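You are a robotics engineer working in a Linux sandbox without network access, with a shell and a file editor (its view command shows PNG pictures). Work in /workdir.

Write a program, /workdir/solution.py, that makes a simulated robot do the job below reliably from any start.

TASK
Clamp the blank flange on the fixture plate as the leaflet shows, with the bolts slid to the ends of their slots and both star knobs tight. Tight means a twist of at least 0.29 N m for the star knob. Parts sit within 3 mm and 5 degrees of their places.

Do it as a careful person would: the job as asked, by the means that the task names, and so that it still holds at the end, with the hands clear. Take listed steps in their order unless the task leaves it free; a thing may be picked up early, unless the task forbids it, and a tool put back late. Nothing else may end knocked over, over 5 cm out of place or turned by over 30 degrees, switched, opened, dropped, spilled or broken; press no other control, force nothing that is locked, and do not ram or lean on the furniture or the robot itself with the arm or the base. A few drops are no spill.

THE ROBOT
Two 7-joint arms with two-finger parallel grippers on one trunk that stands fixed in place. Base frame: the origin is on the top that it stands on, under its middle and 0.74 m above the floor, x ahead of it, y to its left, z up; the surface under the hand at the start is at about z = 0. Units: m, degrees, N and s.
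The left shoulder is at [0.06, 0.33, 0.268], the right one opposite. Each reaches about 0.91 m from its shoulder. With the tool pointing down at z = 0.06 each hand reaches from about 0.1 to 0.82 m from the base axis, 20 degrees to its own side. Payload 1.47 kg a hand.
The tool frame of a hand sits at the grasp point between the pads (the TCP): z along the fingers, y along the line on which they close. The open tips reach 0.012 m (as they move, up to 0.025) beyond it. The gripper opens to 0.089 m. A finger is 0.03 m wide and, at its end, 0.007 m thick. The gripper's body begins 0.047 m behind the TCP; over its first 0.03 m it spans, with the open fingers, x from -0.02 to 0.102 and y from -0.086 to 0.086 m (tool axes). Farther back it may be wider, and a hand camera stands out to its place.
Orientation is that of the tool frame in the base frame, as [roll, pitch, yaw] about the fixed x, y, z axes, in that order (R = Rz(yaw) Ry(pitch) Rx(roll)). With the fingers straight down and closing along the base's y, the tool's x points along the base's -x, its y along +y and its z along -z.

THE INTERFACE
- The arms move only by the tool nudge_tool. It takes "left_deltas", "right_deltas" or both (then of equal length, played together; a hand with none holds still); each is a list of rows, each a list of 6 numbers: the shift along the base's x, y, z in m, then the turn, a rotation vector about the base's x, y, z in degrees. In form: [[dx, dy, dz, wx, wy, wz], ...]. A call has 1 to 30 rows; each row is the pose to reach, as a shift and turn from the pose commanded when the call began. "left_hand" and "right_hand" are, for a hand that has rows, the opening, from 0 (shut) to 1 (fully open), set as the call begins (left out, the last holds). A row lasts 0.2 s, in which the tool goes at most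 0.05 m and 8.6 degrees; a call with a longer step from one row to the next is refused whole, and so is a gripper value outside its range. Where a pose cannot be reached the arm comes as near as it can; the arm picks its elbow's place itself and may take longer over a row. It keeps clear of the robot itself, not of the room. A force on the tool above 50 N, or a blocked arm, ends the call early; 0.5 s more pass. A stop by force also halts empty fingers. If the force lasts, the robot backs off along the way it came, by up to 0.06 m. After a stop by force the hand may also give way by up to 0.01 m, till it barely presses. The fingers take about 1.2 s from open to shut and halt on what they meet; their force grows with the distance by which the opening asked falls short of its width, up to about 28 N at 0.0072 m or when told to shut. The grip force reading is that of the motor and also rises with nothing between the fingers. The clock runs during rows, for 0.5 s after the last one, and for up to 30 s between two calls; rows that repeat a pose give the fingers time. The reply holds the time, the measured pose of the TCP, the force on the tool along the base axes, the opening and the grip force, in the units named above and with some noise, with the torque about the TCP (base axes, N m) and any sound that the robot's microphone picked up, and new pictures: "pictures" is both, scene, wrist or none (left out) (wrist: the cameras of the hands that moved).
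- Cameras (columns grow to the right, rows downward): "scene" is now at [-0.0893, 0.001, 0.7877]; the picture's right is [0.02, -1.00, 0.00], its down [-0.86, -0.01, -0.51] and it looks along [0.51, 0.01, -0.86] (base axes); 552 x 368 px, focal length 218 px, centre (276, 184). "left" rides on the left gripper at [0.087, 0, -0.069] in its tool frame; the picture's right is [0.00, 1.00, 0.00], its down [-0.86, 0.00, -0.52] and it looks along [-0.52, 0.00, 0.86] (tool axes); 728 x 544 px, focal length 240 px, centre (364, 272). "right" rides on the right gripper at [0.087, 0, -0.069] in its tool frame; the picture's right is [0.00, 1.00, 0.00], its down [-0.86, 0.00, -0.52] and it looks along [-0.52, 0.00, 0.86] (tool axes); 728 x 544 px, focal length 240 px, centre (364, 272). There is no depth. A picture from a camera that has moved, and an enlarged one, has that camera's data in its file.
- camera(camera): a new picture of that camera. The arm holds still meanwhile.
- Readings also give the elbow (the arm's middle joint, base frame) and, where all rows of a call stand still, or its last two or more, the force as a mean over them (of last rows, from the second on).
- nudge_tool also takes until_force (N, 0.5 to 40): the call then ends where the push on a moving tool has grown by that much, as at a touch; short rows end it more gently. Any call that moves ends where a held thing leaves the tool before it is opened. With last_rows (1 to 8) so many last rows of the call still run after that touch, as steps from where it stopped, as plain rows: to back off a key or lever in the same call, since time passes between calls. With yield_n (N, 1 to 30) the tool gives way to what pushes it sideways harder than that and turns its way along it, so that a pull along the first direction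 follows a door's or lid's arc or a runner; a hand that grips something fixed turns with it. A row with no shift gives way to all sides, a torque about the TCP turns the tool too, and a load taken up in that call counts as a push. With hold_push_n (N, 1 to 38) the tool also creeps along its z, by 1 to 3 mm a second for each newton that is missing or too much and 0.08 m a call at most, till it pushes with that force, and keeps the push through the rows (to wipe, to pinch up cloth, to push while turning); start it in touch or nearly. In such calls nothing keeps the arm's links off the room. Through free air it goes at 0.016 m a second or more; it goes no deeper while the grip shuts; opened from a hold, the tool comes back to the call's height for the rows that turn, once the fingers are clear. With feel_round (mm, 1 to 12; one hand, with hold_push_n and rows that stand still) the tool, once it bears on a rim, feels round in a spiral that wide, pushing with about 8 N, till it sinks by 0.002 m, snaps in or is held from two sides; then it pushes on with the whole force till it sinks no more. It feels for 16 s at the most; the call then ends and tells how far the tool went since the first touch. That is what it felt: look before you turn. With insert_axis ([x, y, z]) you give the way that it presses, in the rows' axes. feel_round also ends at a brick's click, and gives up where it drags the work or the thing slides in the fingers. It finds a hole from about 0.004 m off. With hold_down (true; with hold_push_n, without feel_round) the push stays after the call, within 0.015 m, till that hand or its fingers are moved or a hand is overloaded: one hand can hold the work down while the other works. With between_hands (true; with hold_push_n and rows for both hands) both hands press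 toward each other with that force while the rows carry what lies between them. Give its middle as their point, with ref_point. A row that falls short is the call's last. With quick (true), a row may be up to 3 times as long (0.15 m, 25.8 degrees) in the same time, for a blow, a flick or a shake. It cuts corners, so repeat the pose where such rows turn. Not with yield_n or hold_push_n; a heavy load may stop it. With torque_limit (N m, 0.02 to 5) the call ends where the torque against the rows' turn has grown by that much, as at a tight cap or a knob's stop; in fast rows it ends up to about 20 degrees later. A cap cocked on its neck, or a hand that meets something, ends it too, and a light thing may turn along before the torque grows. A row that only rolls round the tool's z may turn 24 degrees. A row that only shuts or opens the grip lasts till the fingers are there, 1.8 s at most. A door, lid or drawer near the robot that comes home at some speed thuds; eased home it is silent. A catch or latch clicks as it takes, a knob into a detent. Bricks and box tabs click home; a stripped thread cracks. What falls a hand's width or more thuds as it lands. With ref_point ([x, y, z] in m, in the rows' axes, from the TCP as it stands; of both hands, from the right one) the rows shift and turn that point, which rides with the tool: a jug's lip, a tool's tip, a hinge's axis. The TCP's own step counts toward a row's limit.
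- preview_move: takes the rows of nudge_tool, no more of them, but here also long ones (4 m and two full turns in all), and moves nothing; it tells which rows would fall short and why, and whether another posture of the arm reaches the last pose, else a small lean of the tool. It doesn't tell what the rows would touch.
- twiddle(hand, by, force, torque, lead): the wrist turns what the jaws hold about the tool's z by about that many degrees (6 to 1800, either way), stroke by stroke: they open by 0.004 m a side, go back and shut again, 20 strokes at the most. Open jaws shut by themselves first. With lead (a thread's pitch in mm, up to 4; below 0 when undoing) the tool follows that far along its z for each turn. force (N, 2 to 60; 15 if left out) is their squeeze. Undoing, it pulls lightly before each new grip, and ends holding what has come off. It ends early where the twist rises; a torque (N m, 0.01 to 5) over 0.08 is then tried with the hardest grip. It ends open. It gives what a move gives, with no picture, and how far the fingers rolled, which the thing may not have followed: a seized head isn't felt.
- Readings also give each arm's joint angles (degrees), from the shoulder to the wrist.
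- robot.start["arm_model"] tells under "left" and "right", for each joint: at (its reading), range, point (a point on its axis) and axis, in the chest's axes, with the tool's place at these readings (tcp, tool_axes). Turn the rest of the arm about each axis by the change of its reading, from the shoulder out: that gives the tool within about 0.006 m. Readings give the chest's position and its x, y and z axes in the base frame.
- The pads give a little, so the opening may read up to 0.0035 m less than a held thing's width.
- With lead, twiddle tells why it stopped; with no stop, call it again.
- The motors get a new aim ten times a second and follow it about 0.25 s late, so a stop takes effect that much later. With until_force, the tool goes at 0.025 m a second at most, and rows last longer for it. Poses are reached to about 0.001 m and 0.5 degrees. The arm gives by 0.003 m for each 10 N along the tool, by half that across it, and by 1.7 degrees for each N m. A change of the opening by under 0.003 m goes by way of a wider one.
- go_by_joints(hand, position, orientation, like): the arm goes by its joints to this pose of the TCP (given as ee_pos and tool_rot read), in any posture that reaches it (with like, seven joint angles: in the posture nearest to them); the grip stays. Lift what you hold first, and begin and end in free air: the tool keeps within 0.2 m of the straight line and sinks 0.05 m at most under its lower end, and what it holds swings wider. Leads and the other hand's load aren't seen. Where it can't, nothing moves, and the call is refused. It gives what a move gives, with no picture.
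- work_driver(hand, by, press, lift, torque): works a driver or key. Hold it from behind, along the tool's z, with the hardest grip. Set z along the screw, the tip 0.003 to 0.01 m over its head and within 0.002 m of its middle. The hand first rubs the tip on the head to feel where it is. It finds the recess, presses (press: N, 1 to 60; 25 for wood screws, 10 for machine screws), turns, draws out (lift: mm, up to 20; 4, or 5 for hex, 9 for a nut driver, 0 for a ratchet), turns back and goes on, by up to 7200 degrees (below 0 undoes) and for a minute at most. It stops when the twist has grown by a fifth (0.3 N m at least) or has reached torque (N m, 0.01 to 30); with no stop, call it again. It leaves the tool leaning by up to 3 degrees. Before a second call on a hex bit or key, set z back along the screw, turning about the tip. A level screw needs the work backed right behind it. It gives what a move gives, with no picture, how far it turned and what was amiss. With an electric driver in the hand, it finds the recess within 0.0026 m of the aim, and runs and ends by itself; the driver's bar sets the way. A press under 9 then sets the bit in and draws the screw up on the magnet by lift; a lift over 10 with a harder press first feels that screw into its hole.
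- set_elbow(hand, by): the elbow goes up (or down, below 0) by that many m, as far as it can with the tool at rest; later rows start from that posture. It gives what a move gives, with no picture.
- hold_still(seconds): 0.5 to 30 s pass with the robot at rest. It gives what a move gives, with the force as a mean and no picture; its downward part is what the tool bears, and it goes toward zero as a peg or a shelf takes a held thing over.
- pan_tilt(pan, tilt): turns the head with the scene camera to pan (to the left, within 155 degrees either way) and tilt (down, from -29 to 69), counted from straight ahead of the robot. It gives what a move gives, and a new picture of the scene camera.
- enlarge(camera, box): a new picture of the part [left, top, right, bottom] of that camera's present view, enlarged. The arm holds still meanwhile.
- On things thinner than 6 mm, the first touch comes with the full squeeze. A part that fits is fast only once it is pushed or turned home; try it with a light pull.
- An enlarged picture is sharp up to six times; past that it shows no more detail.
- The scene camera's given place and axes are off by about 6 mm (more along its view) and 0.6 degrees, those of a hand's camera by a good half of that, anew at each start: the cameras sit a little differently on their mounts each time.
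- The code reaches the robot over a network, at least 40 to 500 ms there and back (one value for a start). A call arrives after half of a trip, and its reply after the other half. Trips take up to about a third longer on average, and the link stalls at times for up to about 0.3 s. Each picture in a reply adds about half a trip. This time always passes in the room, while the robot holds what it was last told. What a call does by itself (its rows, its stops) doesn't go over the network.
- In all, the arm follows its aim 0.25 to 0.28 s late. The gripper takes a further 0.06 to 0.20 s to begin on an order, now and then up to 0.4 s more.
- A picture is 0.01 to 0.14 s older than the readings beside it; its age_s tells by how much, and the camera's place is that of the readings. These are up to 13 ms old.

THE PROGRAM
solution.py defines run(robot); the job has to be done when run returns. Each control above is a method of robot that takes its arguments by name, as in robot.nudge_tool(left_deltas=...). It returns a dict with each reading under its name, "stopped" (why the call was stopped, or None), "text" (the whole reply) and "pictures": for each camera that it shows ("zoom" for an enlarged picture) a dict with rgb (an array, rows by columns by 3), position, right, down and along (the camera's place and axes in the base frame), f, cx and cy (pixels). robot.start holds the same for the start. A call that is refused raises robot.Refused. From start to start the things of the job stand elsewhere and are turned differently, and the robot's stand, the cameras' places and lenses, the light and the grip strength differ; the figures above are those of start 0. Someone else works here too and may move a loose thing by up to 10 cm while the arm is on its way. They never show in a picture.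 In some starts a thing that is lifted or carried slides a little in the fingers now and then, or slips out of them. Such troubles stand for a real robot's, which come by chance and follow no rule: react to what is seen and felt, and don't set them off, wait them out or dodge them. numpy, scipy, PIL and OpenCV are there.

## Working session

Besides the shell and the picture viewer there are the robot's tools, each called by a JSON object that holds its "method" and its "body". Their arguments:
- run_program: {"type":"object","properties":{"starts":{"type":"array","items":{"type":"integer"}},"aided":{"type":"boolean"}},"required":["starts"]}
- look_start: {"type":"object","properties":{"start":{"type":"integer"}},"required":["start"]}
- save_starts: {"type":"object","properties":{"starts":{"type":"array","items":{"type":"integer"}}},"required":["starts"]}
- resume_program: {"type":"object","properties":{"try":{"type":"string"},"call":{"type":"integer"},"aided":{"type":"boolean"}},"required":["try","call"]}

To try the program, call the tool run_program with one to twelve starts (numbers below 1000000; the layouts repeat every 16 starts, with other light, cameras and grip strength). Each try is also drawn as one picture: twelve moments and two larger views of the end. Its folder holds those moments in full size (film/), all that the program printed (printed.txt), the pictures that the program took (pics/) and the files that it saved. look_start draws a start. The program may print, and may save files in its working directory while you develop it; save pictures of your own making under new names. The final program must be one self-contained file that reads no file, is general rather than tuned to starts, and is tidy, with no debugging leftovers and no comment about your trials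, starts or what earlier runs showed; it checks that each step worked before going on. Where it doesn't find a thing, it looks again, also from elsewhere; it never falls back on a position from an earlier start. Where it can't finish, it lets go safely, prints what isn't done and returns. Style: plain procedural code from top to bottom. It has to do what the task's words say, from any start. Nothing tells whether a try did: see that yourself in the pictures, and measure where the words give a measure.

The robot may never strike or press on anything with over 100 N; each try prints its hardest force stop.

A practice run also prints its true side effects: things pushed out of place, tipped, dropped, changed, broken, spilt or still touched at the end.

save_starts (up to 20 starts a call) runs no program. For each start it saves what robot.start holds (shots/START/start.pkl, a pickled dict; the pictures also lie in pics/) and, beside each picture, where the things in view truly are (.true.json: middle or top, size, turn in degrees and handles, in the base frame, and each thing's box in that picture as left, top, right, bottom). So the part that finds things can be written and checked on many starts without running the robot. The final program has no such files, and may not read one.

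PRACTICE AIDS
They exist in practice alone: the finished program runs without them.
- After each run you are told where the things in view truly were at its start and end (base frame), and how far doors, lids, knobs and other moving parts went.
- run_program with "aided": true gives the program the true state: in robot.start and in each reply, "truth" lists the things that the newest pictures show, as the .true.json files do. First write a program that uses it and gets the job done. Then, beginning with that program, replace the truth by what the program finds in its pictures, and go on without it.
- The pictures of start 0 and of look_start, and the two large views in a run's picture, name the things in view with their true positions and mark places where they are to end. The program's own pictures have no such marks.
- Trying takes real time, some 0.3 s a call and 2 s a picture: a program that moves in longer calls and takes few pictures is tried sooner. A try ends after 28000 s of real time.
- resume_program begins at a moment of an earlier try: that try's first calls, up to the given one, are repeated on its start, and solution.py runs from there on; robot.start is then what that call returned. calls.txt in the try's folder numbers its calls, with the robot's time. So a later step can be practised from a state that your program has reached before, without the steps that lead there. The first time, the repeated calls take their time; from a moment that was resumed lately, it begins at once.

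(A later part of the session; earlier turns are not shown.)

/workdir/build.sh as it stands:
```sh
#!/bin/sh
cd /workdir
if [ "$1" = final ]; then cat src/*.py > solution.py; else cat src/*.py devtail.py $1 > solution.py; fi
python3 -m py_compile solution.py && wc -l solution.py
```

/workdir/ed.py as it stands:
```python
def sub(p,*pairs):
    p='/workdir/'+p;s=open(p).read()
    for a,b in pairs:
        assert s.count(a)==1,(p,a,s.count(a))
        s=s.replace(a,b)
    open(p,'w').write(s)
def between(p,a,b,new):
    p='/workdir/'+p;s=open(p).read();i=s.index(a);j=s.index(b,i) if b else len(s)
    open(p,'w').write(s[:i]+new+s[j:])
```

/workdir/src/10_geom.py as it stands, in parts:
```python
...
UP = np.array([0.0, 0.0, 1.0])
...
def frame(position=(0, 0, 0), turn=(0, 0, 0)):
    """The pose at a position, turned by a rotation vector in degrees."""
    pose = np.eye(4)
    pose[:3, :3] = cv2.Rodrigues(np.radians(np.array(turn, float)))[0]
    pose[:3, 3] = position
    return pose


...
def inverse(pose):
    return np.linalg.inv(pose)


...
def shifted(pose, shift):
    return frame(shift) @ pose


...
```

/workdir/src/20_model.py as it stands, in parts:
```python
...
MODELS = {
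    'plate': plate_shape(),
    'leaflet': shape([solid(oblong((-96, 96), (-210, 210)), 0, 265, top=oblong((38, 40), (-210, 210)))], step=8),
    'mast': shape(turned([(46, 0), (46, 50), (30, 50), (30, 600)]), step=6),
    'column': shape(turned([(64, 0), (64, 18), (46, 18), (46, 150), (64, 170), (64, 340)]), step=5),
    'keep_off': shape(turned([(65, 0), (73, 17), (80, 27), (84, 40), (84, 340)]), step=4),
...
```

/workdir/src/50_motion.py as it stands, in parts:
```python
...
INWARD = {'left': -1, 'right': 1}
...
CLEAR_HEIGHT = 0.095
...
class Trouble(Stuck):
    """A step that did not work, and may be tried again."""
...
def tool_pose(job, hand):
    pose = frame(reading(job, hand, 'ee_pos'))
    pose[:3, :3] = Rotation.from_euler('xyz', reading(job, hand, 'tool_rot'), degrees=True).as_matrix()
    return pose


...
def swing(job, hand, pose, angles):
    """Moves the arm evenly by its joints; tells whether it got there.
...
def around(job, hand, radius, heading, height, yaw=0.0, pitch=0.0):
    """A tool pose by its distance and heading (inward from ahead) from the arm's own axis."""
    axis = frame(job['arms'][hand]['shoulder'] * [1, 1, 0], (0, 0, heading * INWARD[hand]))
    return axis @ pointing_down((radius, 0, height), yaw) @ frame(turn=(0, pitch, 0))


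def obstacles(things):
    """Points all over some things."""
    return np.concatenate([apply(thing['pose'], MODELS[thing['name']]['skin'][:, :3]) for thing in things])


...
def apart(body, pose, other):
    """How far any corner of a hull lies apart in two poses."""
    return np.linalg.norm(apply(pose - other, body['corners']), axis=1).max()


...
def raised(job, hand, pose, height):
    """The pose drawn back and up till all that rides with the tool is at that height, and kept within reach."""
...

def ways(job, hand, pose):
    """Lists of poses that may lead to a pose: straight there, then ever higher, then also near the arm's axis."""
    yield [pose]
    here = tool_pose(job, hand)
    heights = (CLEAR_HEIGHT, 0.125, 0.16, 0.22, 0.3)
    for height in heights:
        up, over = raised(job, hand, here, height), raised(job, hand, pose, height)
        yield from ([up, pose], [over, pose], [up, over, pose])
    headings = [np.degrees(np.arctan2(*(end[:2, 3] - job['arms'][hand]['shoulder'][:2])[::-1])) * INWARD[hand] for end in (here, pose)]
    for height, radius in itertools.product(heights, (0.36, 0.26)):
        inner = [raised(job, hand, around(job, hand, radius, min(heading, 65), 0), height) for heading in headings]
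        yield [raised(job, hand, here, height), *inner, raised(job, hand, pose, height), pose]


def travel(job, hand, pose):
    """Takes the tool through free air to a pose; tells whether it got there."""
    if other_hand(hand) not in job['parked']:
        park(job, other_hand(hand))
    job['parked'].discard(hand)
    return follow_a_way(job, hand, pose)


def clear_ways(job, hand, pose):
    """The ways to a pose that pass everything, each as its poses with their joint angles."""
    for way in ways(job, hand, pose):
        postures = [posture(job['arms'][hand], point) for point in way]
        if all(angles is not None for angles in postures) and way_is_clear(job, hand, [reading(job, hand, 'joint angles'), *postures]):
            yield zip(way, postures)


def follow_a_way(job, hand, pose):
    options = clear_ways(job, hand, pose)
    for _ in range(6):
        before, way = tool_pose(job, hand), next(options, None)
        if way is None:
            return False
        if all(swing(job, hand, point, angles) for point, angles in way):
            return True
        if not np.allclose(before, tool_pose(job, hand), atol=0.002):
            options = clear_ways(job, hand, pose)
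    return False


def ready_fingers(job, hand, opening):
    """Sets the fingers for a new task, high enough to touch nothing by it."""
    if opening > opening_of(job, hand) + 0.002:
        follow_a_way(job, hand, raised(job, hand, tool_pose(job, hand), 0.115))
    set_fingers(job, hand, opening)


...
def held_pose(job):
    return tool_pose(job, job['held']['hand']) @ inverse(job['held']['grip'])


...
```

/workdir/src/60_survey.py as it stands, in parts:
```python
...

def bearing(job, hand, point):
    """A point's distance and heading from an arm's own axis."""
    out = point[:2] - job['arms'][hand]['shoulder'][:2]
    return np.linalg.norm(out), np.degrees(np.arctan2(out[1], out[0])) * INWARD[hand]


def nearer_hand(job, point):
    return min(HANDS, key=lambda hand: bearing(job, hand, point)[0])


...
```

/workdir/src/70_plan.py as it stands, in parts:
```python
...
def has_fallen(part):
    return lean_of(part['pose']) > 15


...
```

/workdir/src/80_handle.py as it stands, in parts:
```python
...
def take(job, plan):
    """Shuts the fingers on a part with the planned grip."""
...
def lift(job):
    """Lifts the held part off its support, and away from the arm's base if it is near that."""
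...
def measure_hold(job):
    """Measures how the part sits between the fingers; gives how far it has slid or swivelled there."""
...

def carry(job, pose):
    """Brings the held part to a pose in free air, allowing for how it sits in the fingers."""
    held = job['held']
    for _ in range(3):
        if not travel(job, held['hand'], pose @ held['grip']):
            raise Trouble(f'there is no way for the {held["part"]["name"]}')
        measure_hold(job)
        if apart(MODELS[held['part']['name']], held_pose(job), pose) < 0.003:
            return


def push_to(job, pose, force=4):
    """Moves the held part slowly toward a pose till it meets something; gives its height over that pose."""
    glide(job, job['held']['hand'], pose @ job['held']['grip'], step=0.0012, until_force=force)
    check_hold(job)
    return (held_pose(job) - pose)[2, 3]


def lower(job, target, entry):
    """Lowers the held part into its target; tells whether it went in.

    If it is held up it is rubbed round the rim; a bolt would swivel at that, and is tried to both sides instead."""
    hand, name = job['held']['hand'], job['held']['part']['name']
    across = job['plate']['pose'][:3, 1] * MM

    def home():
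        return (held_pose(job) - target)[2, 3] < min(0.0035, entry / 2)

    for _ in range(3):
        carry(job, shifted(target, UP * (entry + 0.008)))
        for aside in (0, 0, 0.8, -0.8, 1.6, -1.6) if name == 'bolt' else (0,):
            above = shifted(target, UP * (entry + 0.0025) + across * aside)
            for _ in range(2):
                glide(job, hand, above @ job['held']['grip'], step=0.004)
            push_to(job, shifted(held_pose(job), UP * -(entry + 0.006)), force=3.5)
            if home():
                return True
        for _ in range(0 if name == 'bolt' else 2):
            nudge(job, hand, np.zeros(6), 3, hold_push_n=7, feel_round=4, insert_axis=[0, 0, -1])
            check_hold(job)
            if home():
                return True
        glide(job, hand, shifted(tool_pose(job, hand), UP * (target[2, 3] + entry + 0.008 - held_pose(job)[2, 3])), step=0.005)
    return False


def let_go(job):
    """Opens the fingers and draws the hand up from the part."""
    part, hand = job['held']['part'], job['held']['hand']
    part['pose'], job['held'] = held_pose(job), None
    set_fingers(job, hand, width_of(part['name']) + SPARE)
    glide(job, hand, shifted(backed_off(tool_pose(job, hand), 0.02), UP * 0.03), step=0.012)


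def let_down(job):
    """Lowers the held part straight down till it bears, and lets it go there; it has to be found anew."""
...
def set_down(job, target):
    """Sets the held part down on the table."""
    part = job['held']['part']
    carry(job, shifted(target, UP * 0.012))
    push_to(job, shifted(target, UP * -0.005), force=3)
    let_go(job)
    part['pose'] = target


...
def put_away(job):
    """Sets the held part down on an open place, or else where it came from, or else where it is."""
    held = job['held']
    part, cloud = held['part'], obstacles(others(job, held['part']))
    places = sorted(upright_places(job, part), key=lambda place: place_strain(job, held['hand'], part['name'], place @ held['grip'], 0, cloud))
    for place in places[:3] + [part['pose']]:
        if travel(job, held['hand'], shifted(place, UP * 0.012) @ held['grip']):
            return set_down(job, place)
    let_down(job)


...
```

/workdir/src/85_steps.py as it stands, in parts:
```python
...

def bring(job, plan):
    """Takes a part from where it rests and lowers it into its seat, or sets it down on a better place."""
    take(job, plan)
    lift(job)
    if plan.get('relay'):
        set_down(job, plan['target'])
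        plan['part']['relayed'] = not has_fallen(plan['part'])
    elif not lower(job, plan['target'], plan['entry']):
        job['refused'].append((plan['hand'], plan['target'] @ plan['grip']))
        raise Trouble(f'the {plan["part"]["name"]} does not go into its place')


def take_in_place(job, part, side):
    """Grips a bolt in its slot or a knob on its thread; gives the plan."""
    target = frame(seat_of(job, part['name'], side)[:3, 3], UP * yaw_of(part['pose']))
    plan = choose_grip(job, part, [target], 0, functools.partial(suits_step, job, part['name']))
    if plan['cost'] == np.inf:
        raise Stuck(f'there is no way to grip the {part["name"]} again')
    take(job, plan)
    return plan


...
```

```bash
cd /workdir && cat ed.py && cat > e.py <<'E'
from ed import *
between('src/50_motion.py','def ways(','def travel(','''def ways(job, hand, pose):
    """Lists of poses that may lead to a pose: straight there, then ever higher, then away from the mast or near the arm's axis."""
    yield [pose]
    here, axis = tool_pose(job, hand), frame(job['arms'][hand]['shoulder'])
    levels = [(height, raised(job, hand, here, height), raised(job, hand, pose, height)) for height in (CLEAR_HEIGHT, 0.125, 0.16, 0.22, 0.3)]
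    for _, up, over in levels:
        yield from ([up, pose], [over, pose], [up, over, pose])
    outward = axis @ frame(turn=UP * -40 * INWARD[hand]) @ inverse(axis)
    headings = [min(bearing(job, hand, end[:3, 3])[1], 65) for end in (here, pose)]
    for height, up, over in levels:
        for radius in (0.36, 0.26):
            yield [up, *(raised(job, hand, around(job, hand, radius, heading, 0), height) for heading in headings), over, pose]
        yield [up, outward @ up, outward @ over, over, pose]


''')
between('src/50_motion.py','def follow_a_way(','def ready_fingers(','''def follow_a_way(job, hand, pose):
    """Tries the clear ways in turn; where one breaks off midway, new ones are sought from there."""
    for _ in range(8):
        before = tool_pose(job, hand)
        for way in clear_ways(job, hand, pose):
            if all(swing(job, hand, point, angles) for point, angles in way):
                return True
            if not np.allclose(before, tool_pose(job, hand), atol=0.002):
                break
        else:
            return False
    return False


''')
sub('src/50_motion.py',('''def obstacles(things):''','''def bearing(job, hand, point):
    """A point's distance and heading from an arm's own axis."""
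    out = point[:2] - job['arms'][hand]['shoulder'][:2]
    return np.linalg.norm(out), np.degrees(np.arctan2(out[1], out[0])) * INWARD[hand]


def obstacles(things):'''))
between('src/60_survey.py','def bearing(','def nearer_hand(','')
between('src/80_handle.py','def carry(','def push_to(','''def carry(job, pose):
    """Brings the held part to a pose in free air, allowing for how it sits in the fingers; tells whether there was a way."""
    held = job['held']
    for _ in range(3):
        if not travel(job, held['hand'], pose @ held['grip']):
            return False
        measure_hold(job)
        if apart(MODELS[held['part']['name']], held_pose(job), pose) < 0.003:
            break
    return True


''')
sub('src/80_handle.py',('''        carry(job, shifted(target, UP * (entry + 0.008)))
''','''        if not carry(job, shifted(target, UP * (entry + 0.008))):
            break
'''),
('''    """Sets the held part down on the table."""
    part = job['held']['part']
    carry(job, shifted(target, UP * 0.012))
    push_to(job, shifted(target, UP * -0.005), force=3)
    let_go(job)
    part['pose'] = target
''','''    """Sets the held part down on the table; tells whether there was a way."""
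    part = job['held']['part']
    if not carry(job, shifted(target, UP * 0.012)):
        return False
    push_to(job, shifted(target, UP * -0.005), force=3)
    let_go(job)
    part['pose'] = target
    return True
'''),
('''    for place in places[:3] + [part['pose']]:
        if travel(job, held['hand'], shifted(place, UP * 0.012) @ held['grip']):
            return set_down(job, place)
    let_down(job)
''','''    if not any(set_down(job, place) for place in places[:3] + [part['pose']]):
        let_down(job)
'''))
between('src/85_steps.py','def bring(','def take_in_place(','''def bring(job, plan):
    """Takes a part from where it rests and lowers it into its seat, or sets it down on a better place."""
    part, target = plan['part'], plan['target']
    take(job, plan)
    lift(job)
    if not (set_down(job, target) if plan.get('relay') else lower(job, target, plan['entry'])):
        job['refused'].append((plan['hand'], target @ plan['grip']))
        raise Trouble(f'the {part["name"]} does not go into its place')
    part['relayed'] = not has_fallen(part)


''')
E
python3 e.py && ./build.sh && grep -n "relayed" src/*.py
```

```text
def sub(p,*pairs):
    p='/workdir/'+p;s=open(p).read()
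    for a,b in pairs:
        assert s.count(a)==1,(p,a,s.count(a))
        s=s.replace(a,b)
    open(p,'w').write(s)
def between(p,a,b,new):
    p='/workdir/'+p;s=open(p).read();i=s.index(a);j=s.index(b,i) if b else len(s)
    open(p,'w').write(s[:i]+new+s[j:])
1786 solution.py
src/85_steps.py:65:        plan = cheapest([plan, *(plan_relay(job, part) for part in parts if plan['cost'] == np.inf or not part.get('relayed'))])
src/85_steps.py:71:        if plan['cost'] == np.inf and 0 < distance(other) < 0.14 and not other.get('relayed'):
src/85_steps.py:153:    part['relayed'] = not has_fallen(part)
```

```bash
cd /workdir && cat > e.py <<'E'
from ed import *
sub('src/85_steps.py',("""    part['relayed'] = not has_fallen(part)
""",""),("""    if plan.get('relay'):
        return None
""","""    if plan.get('relay'):
        plan['part']['relayed'] = not has_fallen(plan['part'])
        return None
"""))
E
python3 e.py && ./build.sh
```

```text
1786 solution.py
```

{"method": "run_program", "body": {"starts": [1009,1011,1012,1013,1015,1021,1022,1023], "aided": true}}

```text
start 1009: the program ran to its end; ended at 894 s after 502 calls; force stops 0; side effects: none; picture: runs/025_start1009/film.png
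truly, at the start (base frame, m): centring plug middle [0.209, 0.253, 0.023], turned -155.0 degrees; blank flange middle [0.092, 0.166, 0.016], turned -165.0 degrees; heel post middle [0.317, 0.424, 0.02], turned 14.0 degrees; slot bolt middle [0.159, -0.101, 0.039], turned 178.0 degrees; clamp strap middle [0.342, -0.191, 0.007], turned -143.0 degrees; thick washer middle [0.156, -0.019, 0.004], turned -170.0 degrees; heel post middle [0.302, 0.289, 0.02], turned 121.0 degrees; slot bolt middle [0.263, -0.157, 0.039], turned 85.0 degrees; clamp strap middle [0.092, 0.018, 0.007], turned -74.0 degrees; thick washer middle [0.179, -0.198, 0.004], turned 176.0 degrees; star knob middle [0.245, -0.296, 0.015], turned -90.0 degrees; leaflet middle [0.557, 0.11, 0.133], turned -86.0 degrees; pin holder middle [0.215, 0.37, 0.011], turned -90.0 degrees
truly, at the end (base frame, m): centring plug middle [0.29, 0.07, 0.043], turned -127.0 degrees; blank flange middle [0.29, 0.07, 0.06], turned -134.0 degrees; heel post middle [0.29, 0.198, 0.042], turned -45.0 degrees; clamp strap middle [0.29, 0.166, 0.061], turned 88.0 degrees; thick washer middle [0.29, 0.157, 0.072], turned -173.0 degrees; heel post middle [0.29, -0.058, 0.042], turned 62.0 degrees; clamp strap middle [0.29, -0.025, 0.061], turned -89.0 degrees; star knob middle [0.289, -0.017, 0.091], turned -95.0 degrees; star knob middle [0.289, 0.157, 0.091], turned 12.0 degrees
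The flange is clamped and both knobs are tight.
cpu 262 MB 369

start 1011: the program ran to its end; ended at 911 s after 520 calls; force stops 0; side effects: none; picture: runs/025_start1011/film.png
truly, at the start (base frame, m): centring plug middle [0.155, 0.232, 0.023], turned -92.0 degrees; blank flange middle [0.402, 0.215, 0.016], turned -177.0 degrees; heel post middle [0.333, 0.379, 0.02], turned -75.0 degrees; slot bolt middle [0.106, -0.088, 0.039], turned -41.0 degrees; clamp strap middle [0.377, -0.438, 0.007], turned 45.0 degrees; thick washer middle [0.152, -0.338, 0.004], turned 96.0 degrees; heel post middle [0.163, 0.084, 0.02], turned -61.0 degrees; slot bolt middle [0.34, -0.35, 0.039], turned 41.0 degrees; clamp strap middle [0.226, -0.34, 0.007], turned 95.0 degrees; thick washer middle [0.195, -0.199, 0.004], turned -44.0 degrees; star knob middle [0.151, -0.426, 0.015], turned 51.0 degrees; star knob middle [0.345, -0.271, 0.015], turned -93.0 degrees; leaflet middle [0.544, -0.087, 0.133], turned -87.0 degrees; pin holder middle [0.265, 0.27, 0.011], turned -90.0 degrees
truly, at the end (base frame, m): centring plug middle [0.34, -0.03, 0.043], turned -91.0 degrees; blank flange middle [0.34, -0.03, 0.06], turned 154.0 degrees; heel post middle [0.34, -0.158, 0.042], turned -136.0 degrees; slot bolt middle [0.34, -0.117, 0.052], turned -3.0 degrees; clamp strap middle [0.34, 0.065, 0.061], turned 90.0 degrees; heel post middle [0.34, 0.098, 0.042], turned -62.0 degrees; clamp strap middle [0.34, -0.126, 0.061], turned -89.0 degrees; thick washer middle [0.339, 0.057, 0.072], turned -16.0 degrees; star knob middle [0.34, -0.117, 0.091], turned 91.0 degrees; star knob middle [0.339, 0.057, 0.091], turned -100.0 degrees
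the post is not where it was; trying again
The flange is clamped and both knobs are tight.
cpu 212 MB 375

start 1012: the program ran to its end; ended at 1106 s after 472 calls; force stops 0; side effects: none; picture: runs/025_start1012/film.png
truly, at the start (base frame, m): centring plug middle [0.163, 0.25, 0.023], turned 86.0 degrees; blank flange middle [0.561, 0.491, 0.016], turned -174.0 degrees; slot bolt middle [0.407, -0.108, 0.039], turned 110.0 degrees; clamp strap middle [0.18, 0.062, 0.007], turned -102.0 degrees; thick washer middle [0.388, -0.18, 0.004], turned 1.0 degrees; heel post middle [0.345, 0.413, 0.02], turned -29.0 degrees; slot bolt middle [0.422, -0.038, 0.039], turned -117.0 degrees; clamp strap middle [0.498, -0.098, 0.007], turned 5.0 degrees; thick washer middle [0.287, -0.233, 0.004], turned 75.0 degrees; star knob middle [0.15, -0.056, 0.015], turned -77.0 degrees; star knob middle [0.23, -0.079, 0.015], turned -42.0 degrees; leaflet middle [0.613, 0.164, 0.133], turned -92.0 degrees; pin holder middle [0.265, 0.47, 0.011], turned -90.0 degrees
truly, at the end (base frame, m): centring plug middle [0.34, 0.17, 0.043], turned 149.0 degrees; blank flange middle [0.34, 0.17, 0.06], turned 157.0 degrees; heel post middle [0.34, 0.042, 0.042], turned -96.0 degrees; slot bolt middle [0.339, 0.257, 0.052], turned 87.0 degrees; clamp strap middle [0.339, 0.266, 0.061], turned 90.0 degrees; thick washer middle [0.339, 0.257, 0.072], turned -31.0 degrees; heel post middle [0.34, 0.298, 0.042], turned -85.0 degrees; clamp strap middle [0.34, 0.075, 0.061], turned -90.0 degrees; star knob middle [0.339, 0.257, 0.091], turned -111.0 degrees; star knob middle [0.339, 0.083, 0.091], turned -97.0 degrees; pin holder middle [0.265, 0.47, 0.011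], turned -90.0 degrees
The flange is clamped and both knobs are tight.
cpu 251 MB 369

start 1013: the program ran to its end; ended at 995 s after 474 calls; force stops 0; side effects: none; picture: runs/025_start1013/film.png
truly, at the start (base frame, m): centring plug middle [0.097, 0.226, 0.023], turned 45.0 degrees; blank flange middle [0.443, 0.401, 0.016], turned -21.0 degrees; heel post middle [0.328, 0.468, 0.02], turned -60.0 degrees; slot bolt middle [0.413, -0.141, 0.039], turned -79.0 degrees; clamp strap middle [0.273, -0.182, 0.007], turned -19.0 degrees; thick washer middle [0.081, -0.099, 0.004], turned 59.0 degrees; heel post middle [0.44, 0.122, 0.02], turned 4.0 degrees; slot bolt middle [0.189, 0.1, 0.039], turned -41.0 degrees; clamp strap middle [0.293, -0.421, 0.007], turned -122.0 degrees; thick washer middle [0.282, -0.325, 0.004], turned -81.0 degrees; star knob middle [0.495, -0.239, 0.015], turned 2.0 degrees; star knob middle [0.395, -0.301, 0.015], turned 90.0 degrees; leaflet middle [0.605, 0.078, 0.133], turned -91.0 degrees; pin holder middle [0.265, 0.37, 0.011], turned -90.0 degrees
truly, at the end (base frame, m): centring plug middle [0.34, 0.07, 0.043], turned 107.0 degrees; blank flange middle [0.34, 0.07, 0.06], turned -81.0 degrees; heel post middle [0.34, 0.198, 0.042], turned -148.0 degrees; clamp strap middle [0.34, 0.166, 0.061], turned 90.0 degrees; thick washer middle [0.34, 0.157, 0.072], turned 58.0 degrees; heel post middle [0.34, -0.058, 0.042], turned 128.0 degrees; slot bolt middle [0.339, -0.017, 0.052], turned -94.0 degrees; clamp strap middle [0.34, -0.025, 0.061], turned -91.0 degrees; star knob middle [0.339, 0.157, 0.091], turned 23.0 degrees; star knob middle [0.339, -0.017, 0.091], turned 23.0 degrees
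the flange is not where it was; trying again
The flange is clamped and both knobs are tight.
cpu 192 MB 370

start 1015: the program ran to its end; ended at 909 s after 487 calls; force stops 0; side effects: none; picture: runs/025_start1015/film.png
truly, at the start (base frame, m): centring plug middle [0.101, 0.089, 0.023], turned -61.0 degrees; blank flange middle [0.437, 0.15, 0.016], turned -115.0 degrees; heel post middle [0.09, -0.107, 0.02], turned -10.0 degrees; slot bolt middle [0.447, -0.176, 0.039], turned 168.0 degrees; clamp strap middle [0.276, -0.774, 0.007], turned 117.0 degrees; thick washer middle [0.243, -0.453, 0.004], turned -70.0 degrees; heel post middle [0.169, -0.134, 0.02], turned -10.0 degrees; slot bolt middle [0.187, -0.269, 0.039], turned -7.0 degrees; clamp strap middle [0.33, -0.517, 0.007], turned 67.0 degrees; thick washer middle [0.176, -0.612, 0.004], turned 178.0 degrees; star knob middle [0.107, -0.473, 0.015], turned 35.0 degrees; star knob middle [0.307, -0.657, 0.015], turned -15.0 degrees; pin holder middle [0.265, 0.07, 0.011], turned -90.0 degrees; leaflet middle [0.6, -0.331, 0.133], turned -97.0 degrees
truly, at the end (base frame, m): centring plug middle [0.34, -0.23, 0.043], turned -27.0 degrees; blank flange middle [0.34, -0.23, 0.06], turned -145.0 degrees; heel post middle [0.34, -0.358, 0.042], turned 170.0 degrees; slot bolt middle [0.339, -0.143, 0.052], turned 177.0 degrees; clamp strap middle [0.34, -0.134, 0.061], turned 89.0 degrees; thick washer middle [0.34, -0.317, 0.072], turned 51.0 degrees; heel post middle [0.34, -0.102, 0.042], turned 18.0 degrees; clamp strap middle [0.34, -0.325, 0.061], turned -89.0 degrees; thick washer middle [0.34, -0.143, 0.072], turned -31.0 degrees; star knob middle [0.34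, -0.317, 0.091], turned 87.0 degrees; star knob middle [0.339, -0.143, 0.091], turned 2.0 degrees
The flange is clamped and both knobs are tight.
cpu 217 MB 369

start 1021: the program ran to its end; ended at 1015 s after 509 calls; force stops 0; side effects: none; picture: runs/025_start1021/film.png
truly, at the start (base frame, m): centring plug middle [0.225, 0.123, 0.023], turned -17.0 degrees; blank flange middle [0.422, 0.434, 0.016], turned -46.0 degrees; heel post middle [0.266, 0.251, 0.02], turned 3.0 degrees; slot bolt middle [0.097, -0.183, 0.039], turned -67.0 degrees; clamp strap middle [0.189, 0.013, 0.007], turned -50.0 degrees; thick washer middle [0.354, -0.172, 0.004], turned -108.0 degrees; heel post middle [0.418, 0.293, 0.02], turned 137.0 degrees; slot bolt middle [0.341, -0.223, 0.039], turned -165.0 degrees; clamp strap middle [0.496, -0.304, 0.007], turned -180.0 degrees; thick washer middle [0.166, -0.318, 0.004], turned 73.0 degrees; star knob middle [0.225, -0.171, 0.015], turned 162.0 degrees; star knob middle [0.249, -0.42, 0.015], turned 80.0 degrees; leaflet middle [0.59, 0.059, 0.133], turned -96.0 degrees; pin holder middle [0.265, 0.37, 0.011], turned -90.0 degrees
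truly, at the end (base frame, m): centring plug middle [0.34, 0.07, 0.043], turned -44.0 degrees; blank flange middle [0.34, 0.07, 0.06], turned -110.0 degrees; heel post middle [0.34, -0.058, 0.042], turned 33.0 degrees; clamp strap middle [0.34, 0.166, 0.061], turned 90.0 degrees; thick washer middle [0.34, 0.157, 0.072], turned -52.0 degrees; heel post middle [0.34, 0.198, 0.042], turned 77.0 degrees; clamp strap middle [0.34, -0.026, 0.061], turned -89.0 degrees; star knob middle [0.339, 0.157, 0.091], turned 139.0 degrees; star knob middle [0.34, -0.017, 0.091], turned 79.0 degrees
the washer is not where it was; trying again
The flange is clamped and both knobs are tight.
cpu 247 MB 367

start 1022: the program ran to its end; ended at 826 s after 477 calls; force stops 0; side effects: none; picture: runs/025_start1022/film.png
truly, at the start (base frame, m): centring plug middle [0.174, 0.095, 0.023], turned -125.0 degrees; blank flange middle [0.508, 0.38, 0.016], turned -95.0 degrees; heel post middle [0.406, 0.475, 0.02], turned 162.0 degrees; slot bolt middle [0.41, -0.262, 0.039], turned -175.0 degrees; clamp strap middle [0.381, -0.175, 0.007], turned 43.0 degrees; thick washer middle [0.212, -0.061, 0.004], turned 172.0 degrees; heel post middle [0.495, 0.271, 0.02], turned 20.0 degrees; slot bolt middle [0.154, -0.315, 0.039], turned -70.0 degrees; clamp strap middle [0.126, -0.002, 0.007], turned 70.0 degrees; thick washer middle [0.231, -0.309, 0.004], turned -161.0 degrees; star knob middle [0.197, -0.137, 0.015], turned -109.0 degrees; star knob middle [0.507, -0.289, 0.015], turned 50.0 degrees; leaflet middle [0.6, 0.008, 0.133], turned -90.0 degrees; pin holder middle [0.265, 0.37, 0.011], turned -90.0 degrees
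truly, at the end (base frame, m): centring plug middle [0.34, 0.07, 0.043], turned -91.0 degrees; blank flange middle [0.34, 0.07, 0.06], turned -125.0 degrees; heel post middle [0.34, -0.058, 0.042], turned 71.0 degrees; clamp strap middle [0.34, -0.025, 0.061], turned -89.0 degrees; thick washer middle [0.34, 0.157, 0.072], turned 142.0 degrees; heel post middle [0.34, 0.198, 0.042], turned -40.0 degrees; clamp strap middle [0.34, 0.166, 0.061], turned 89.0 degrees; star knob middle [0.339, -0.017, 0.091], turned 140.0 degrees; star knob middle [0.339, 0.157, 0.091], turned 71.0 degrees
The flange is clamped and both knobs are tight.
cpu 220 MB 366

start 1023: the program ran to its end; ended at 1199 s after 516 calls; force stops 0; side effects: none; picture: runs/025_start1023/film.png
truly, at the start (base frame, m): centring plug middle [0.255, 0.441, 0.023], turned 64.0 degrees; blank flange middle [0.484, 0.31, 0.016], turned 166.0 degrees; heel post middle [0.323, 0.21, 0.02], turned 5.0 degrees; slot bolt middle [0.158, -0.117, 0.039], turned 54.0 degrees; thick washer middle [0.131, -0.224, 0.004], turned -163.0 degrees; heel post middle [0.119, 0.17, 0.02], turned 114.0 degrees; slot bolt middle [0.222, -0.283, 0.039], turned 174.0 degrees; clamp strap middle [0.294, -0.444, 0.007], turned 24.0 degrees; thick washer middle [0.225, -0.232, 0.004], turned 8.0 degrees; star knob middle [0.405, -0.251, 0.015], turned 67.0 degrees; star knob middle [0.337, -0.352, 0.015], turned 43.0 degrees; pin holder middle [0.265, 0.27, 0.011], turned -90.0 degrees; leaflet middle [0.57, -0.098, 0.133], turned -95.0 degrees
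truly, at the end (base frame, m): centring plug middle [0.34, -0.03, 0.043], turned -26.0 degrees; blank flange middle [0.34, -0.03, 0.06], turned 105.0 degrees; heel post middle [0.34, 0.098, 0.042], turned -24.0 degrees; slot bolt middle [0.339, 0.057, 0.052], turned 86.0 degrees; clamp strap middle [0.34, -0.126, 0.061], turned -90.0 degrees; heel post middle [0.34, -0.158, 0.042], turned -96.0 degrees; clamp strap middle [0.34, 0.065, 0.061], turned 89.0 degrees; thick washer middle [0.34, 0.057, 0.072], turned 34.0 degrees; star knob middle [0.339, -0.117, 0.091], turned -38.0 degrees; star knob middle [0.339, 0.057, 0.091], turned 63.0 degrees
the strap is not where it was; trying again
the washer is not where it was; trying again
The flange is clamped and both knobs are tight.
cpu 229 MB 376
```

```bash
cd /workdir && for d in runs/025*; do echo "== $d"; grep "screw_tight\|raises\|REFUSED\|relay True\|preview\|feel_round\|CRASH" $d/debug.txt | cut -c1-170; done
```

```text
== runs/025_start1009
[124]    stop nudge_tool {'hold_push_n': 7, 'feel_round': 4, 'insert_axis': [0, 0, -1]} stopped in row 3 (left hand): it sank and bears again, or is held from two sides; 
[167]    stop nudge_tool {'hold_push_n': 7, 'feel_round': 4, 'insert_axis': [0, 0, -1]} stopped in row 3 (left hand): it sank and bears again, or is held from two sides; 
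[385] screw_tight z 0.0758 M [0.04 0.09 0.45]
[388] plan_step right cost 8.9 relay True open 0.059 at [ 0.2454 -0.2968  0.    ] pitch 20 yaw -0
[481] screw_tight z 0.0764 M [-0.03 -0.01  0.46]
[495] screw_tight z 0.0765 M [-0.21  0.04  0.52]
== runs/025_start1011
[120]    stop nudge_tool {'hold_push_n': 7, 'feel_round': 4, 'insert_axis': [0, 0, -1]} stopped in row 3 (right hand): it sank and bears again, or is held from two sides;
[139] let_down raises Trouble the post is not where it was
[139] try_step raises Trouble the post is not where it was
[165]    stop nudge_tool {'hold_push_n': 7, 'feel_round': 4, 'insert_axis': [0, 0, -1]} stopped in row 3 (left hand): it sank and bears again, or is held from two sides; 
[210]    stop nudge_tool {'hold_push_n': 7, 'feel_round': 4, 'insert_axis': [0, 0, -1]} stopped in row 3 (left hand): it sank and bears again, or is held from two sides; 
[283] plan_step right cost 18.4 relay True open 0.089 at [ 0.1531 -0.3375 -0.    ] pitch 30 yaw 60
[398] screw_tight z 0.0765 M [ 0.02 -0.01  0.41]
[401] plan_step right cost 10.2 relay True open 0.059 at [ 0.1517 -0.4259 -0.    ] pitch 30 yaw 60
[500] screw_tight z 0.0765 M [-0.02 -0.02  0.45]
[513] screw_tight z 0.0765 M [ 0.   -0.03  0.51]
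== runs/025_start1012
[125]    stop nudge_tool {'hold_push_n': 7, 'feel_round': 4, 'insert_axis': [0, 0, -1]} stopped in row 3 (left hand): it sank and bears again, or is held from two sides; 
[149]    stop nudge_tool {'hold_push_n': 7, 'feel_round': 4, 'insert_axis': [0, 0, -1]} stopped in row 3 (left hand): it sank and bears again, or is held from two sides; 
[172]    stop nudge_tool {'hold_push_n': 7, 'feel_round': 4, 'insert_axis': [0, 0, -1]} stopped in row 3 (left hand): it sank and bears again, or is held from two sides; 
[196]    stop nudge_tool {'hold_push_n': 7, 'feel_round': 4, 'insert_axis': [0, 0, -1]} stopped in row 3 (left hand): it sank and bears again, or is held from two sides; 
[219]    stop nudge_tool {'hold_push_n': 7, 'feel_round': 4, 'insert_axis': [0, 0, -1]} stopped in row 3 (left hand): it sank and bears again, or is held from two sides; 
[377] screw_tight z 0.0767 M [-0.03  0.01  0.5 ]
[454] screw_tight z 0.0754 M [ 0.1  -0.03  0.47]
[467] screw_tight z 0.0761 M [-0.09  0.1   0.47]
== runs/025_start1013
[128]    stop nudge_tool {'hold_push_n': 7, 'feel_round': 4, 'insert_axis': [0, 0, -1]} stopped in row 3 (left hand): it sank and bears again, or is held from two sides; 
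[150]    stop nudge_tool {'hold_push_n': 7, 'feel_round': 4, 'insert_axis': [0, 0, -1]} stopped in row 3 (left hand): it sank and bears again, or is held from two sides; 
[173]    stop nudge_tool {'hold_push_n': 7, 'feel_round': 4, 'insert_axis': [0, 0, -1]} stopped in row 3 (left hand): it sank and bears again, or is held from two sides; 
[189] check_hold raises Trouble the flange is not where it was
[189] lower raises Trouble the flange is not where it was
[189] try_step raises Trouble the flange is not where it was
[214]    stop nudge_tool {'hold_push_n': 7, 'feel_round': 4, 'insert_axis': [0, 0, -1]} stopped in row 3 (left hand): it sank and bears again, or is held from two sides; 
[261]    stop nudge_tool {'hold_push_n': 7, 'feel_round': 4, 'insert_axis': [0, 0, -1]} stopped in row 3 (right hand): it sank and bears again, or is held from two sides;
[377] screw_tight z 0.0765 M [-0.01  0.    0.45]
[454] screw_tight z 0.0761 M [0.03 0.01 0.47]
[467] screw_tight z 0.0768 M [-0.02 -0.03  0.5 ]
== runs/025_start1015
[118]    stop nudge_tool {'hold_push_n': 7, 'feel_round': 4, 'insert_axis': [0, 0, -1]} stopped in row 3 (right hand): it sank and bears again, or is held from two sides;
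[140]    stop nudge_tool {'hold_push_n': 7, 'feel_round': 4, 'insert_axis': [0, 0, -1]} stopped in row 3 (right hand): it sank and bears again, or is held from two sides;
[163]    stop nudge_tool {'hold_push_n': 7, 'feel_round': 4, 'insert_axis': [0, 0, -1]} stopped in row 3 (left hand): it sank and bears again, or is held from two sides; 
[185]    stop nudge_tool {'hold_push_n': 7, 'feel_round': 4, 'insert_axis': [0, 0, -1]} stopped in row 3 (left hand): it sank and bears again, or is held from two sides; 
[186]    stop nudge_tool {'hold_push_n': 7, 'feel_round': 4, 'insert_axis': [0, 0, -1]} stopped in row 3 (left hand): it sank and bears again, or is held from two sides; 
[360] screw_tight z 0.0761 M [-0.1   0.02  0.54]
[363] plan_step right cost 9.9 relay True open 0.059 at [ 0.1078 -0.4733 -0.    ] pitch 20 yaw -60
[468] screw_tight z 0.0762 M [ 0.01 -0.02  0.44]
[481] screw_tight z 0.0765 M [-0.26 -0.06  0.52]
== runs/025_start1021
[164]    stop nudge_tool {'hold_push_n': 7, 'feel_round': 4, 'insert_axis': [0, 0, -1]} stopped in row 3 (left hand): it sank and bears again, or is held from two sides; 
[189]    stop nudge_tool {'hold_push_n': 7, 'feel_round': 4, 'insert_axis': [0, 0, -1]} None []
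[250] check_hold raises Trouble the washer is not where it was
[250] measure_hold raises Trouble the washer is not where it was
[250] try_step raises Trouble the washer is not where it was
[279] plan_step right cost 15.5 relay True open 0.042 at [ 0.1664 -0.3177 -0.    ] pitch 30 yaw 90
[391] screw_tight z 0.0760 M [-0.02 -0.01  0.42]
[394] plan_step right cost 8.2 relay True open 0.059 at [ 0.2495 -0.4202  0.    ] pitch 10 yaw -0
[489] screw_tight z 0.0749 M [ 0.   -0.07  0.44]
[502] screw_tight z 0.0764 M [0.  0.  0.5]
== runs/025_start1022
[119]    stop nudge_tool {'hold_push_n': 7, 'feel_round': 4, 'insert_axis': [0, 0, -1]} stopped in row 3 (left hand): it sank and bears again, or is held from two sides; 
[141]    stop nudge_tool {'hold_push_n': 7, 'feel_round': 4, 'insert_axis': [0, 0, -1]} stopped in row 3 (left hand): it sank and bears again, or is held from two sides; 
[163]    stop nudge_tool {'hold_push_n': 7, 'feel_round': 4, 'insert_axis': [0, 0, -1]} stopped in row 3 (left hand): it sank and bears again, or is held from two sides; 
[187]    stop nudge_tool {'hold_push_n': 7, 'feel_round': 4, 'insert_axis': [0, 0, -1]} stopped in row 3 (left hand): it sank and bears again, or is held from two sides; 
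[254] plan_step right cost 12.7 relay True open 0.042 at [ 0.2314 -0.3085 -0.    ] pitch 20 yaw 30
[378] screw_tight z 0.0760 M [-0.01 -0.04  0.55]
[457] screw_tight z 0.0756 M [ 0.   -0.01  0.46]
[470] screw_tight z 0.0765 M [0.11 0.04 0.57]
== runs/025_start1023
[132]    stop nudge_tool {'hold_push_n': 7, 'feel_round': 4, 'insert_axis': [0, 0, -1]} stopped in row 3 (left hand): it sank and bears again, or is held from two sides; 
[185]    stop nudge_tool {'hold_push_n': 7, 'feel_round': 4, 'insert_axis': [0, 0, -1]} stopped in row 3 (left hand): it sank and bears again, or is held from two sides; 
[209]    stop nudge_tool {'hold_push_n': 7, 'feel_round': 4, 'insert_axis': [0, 0, -1]} stopped in row 3 (left hand): it sank and bears again, or is held from two sides; 
[250] check_hold raises Trouble the strap is not where it was
[250] lower raises Trouble the strap is not where it was
[250] try_step raises Trouble the strap is not where it was
[299] plan_step right cost 13.3 relay True open 0.042 at [ 0.1304 -0.2236  0.    ] pitch 30 yaw 90
[313] check_hold raises Trouble the washer is not where it was
[313] try_step raises Trouble the washer is not where it was
[417] screw_tight z 0.0760 M [-0.1  -0.07  0.63]
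[496] screw_tight z 0.0763 M [ 0.01 -0.02  0.41]
[509] screw_tight z 0.0765 M [0.12 0.08 0.51]
```

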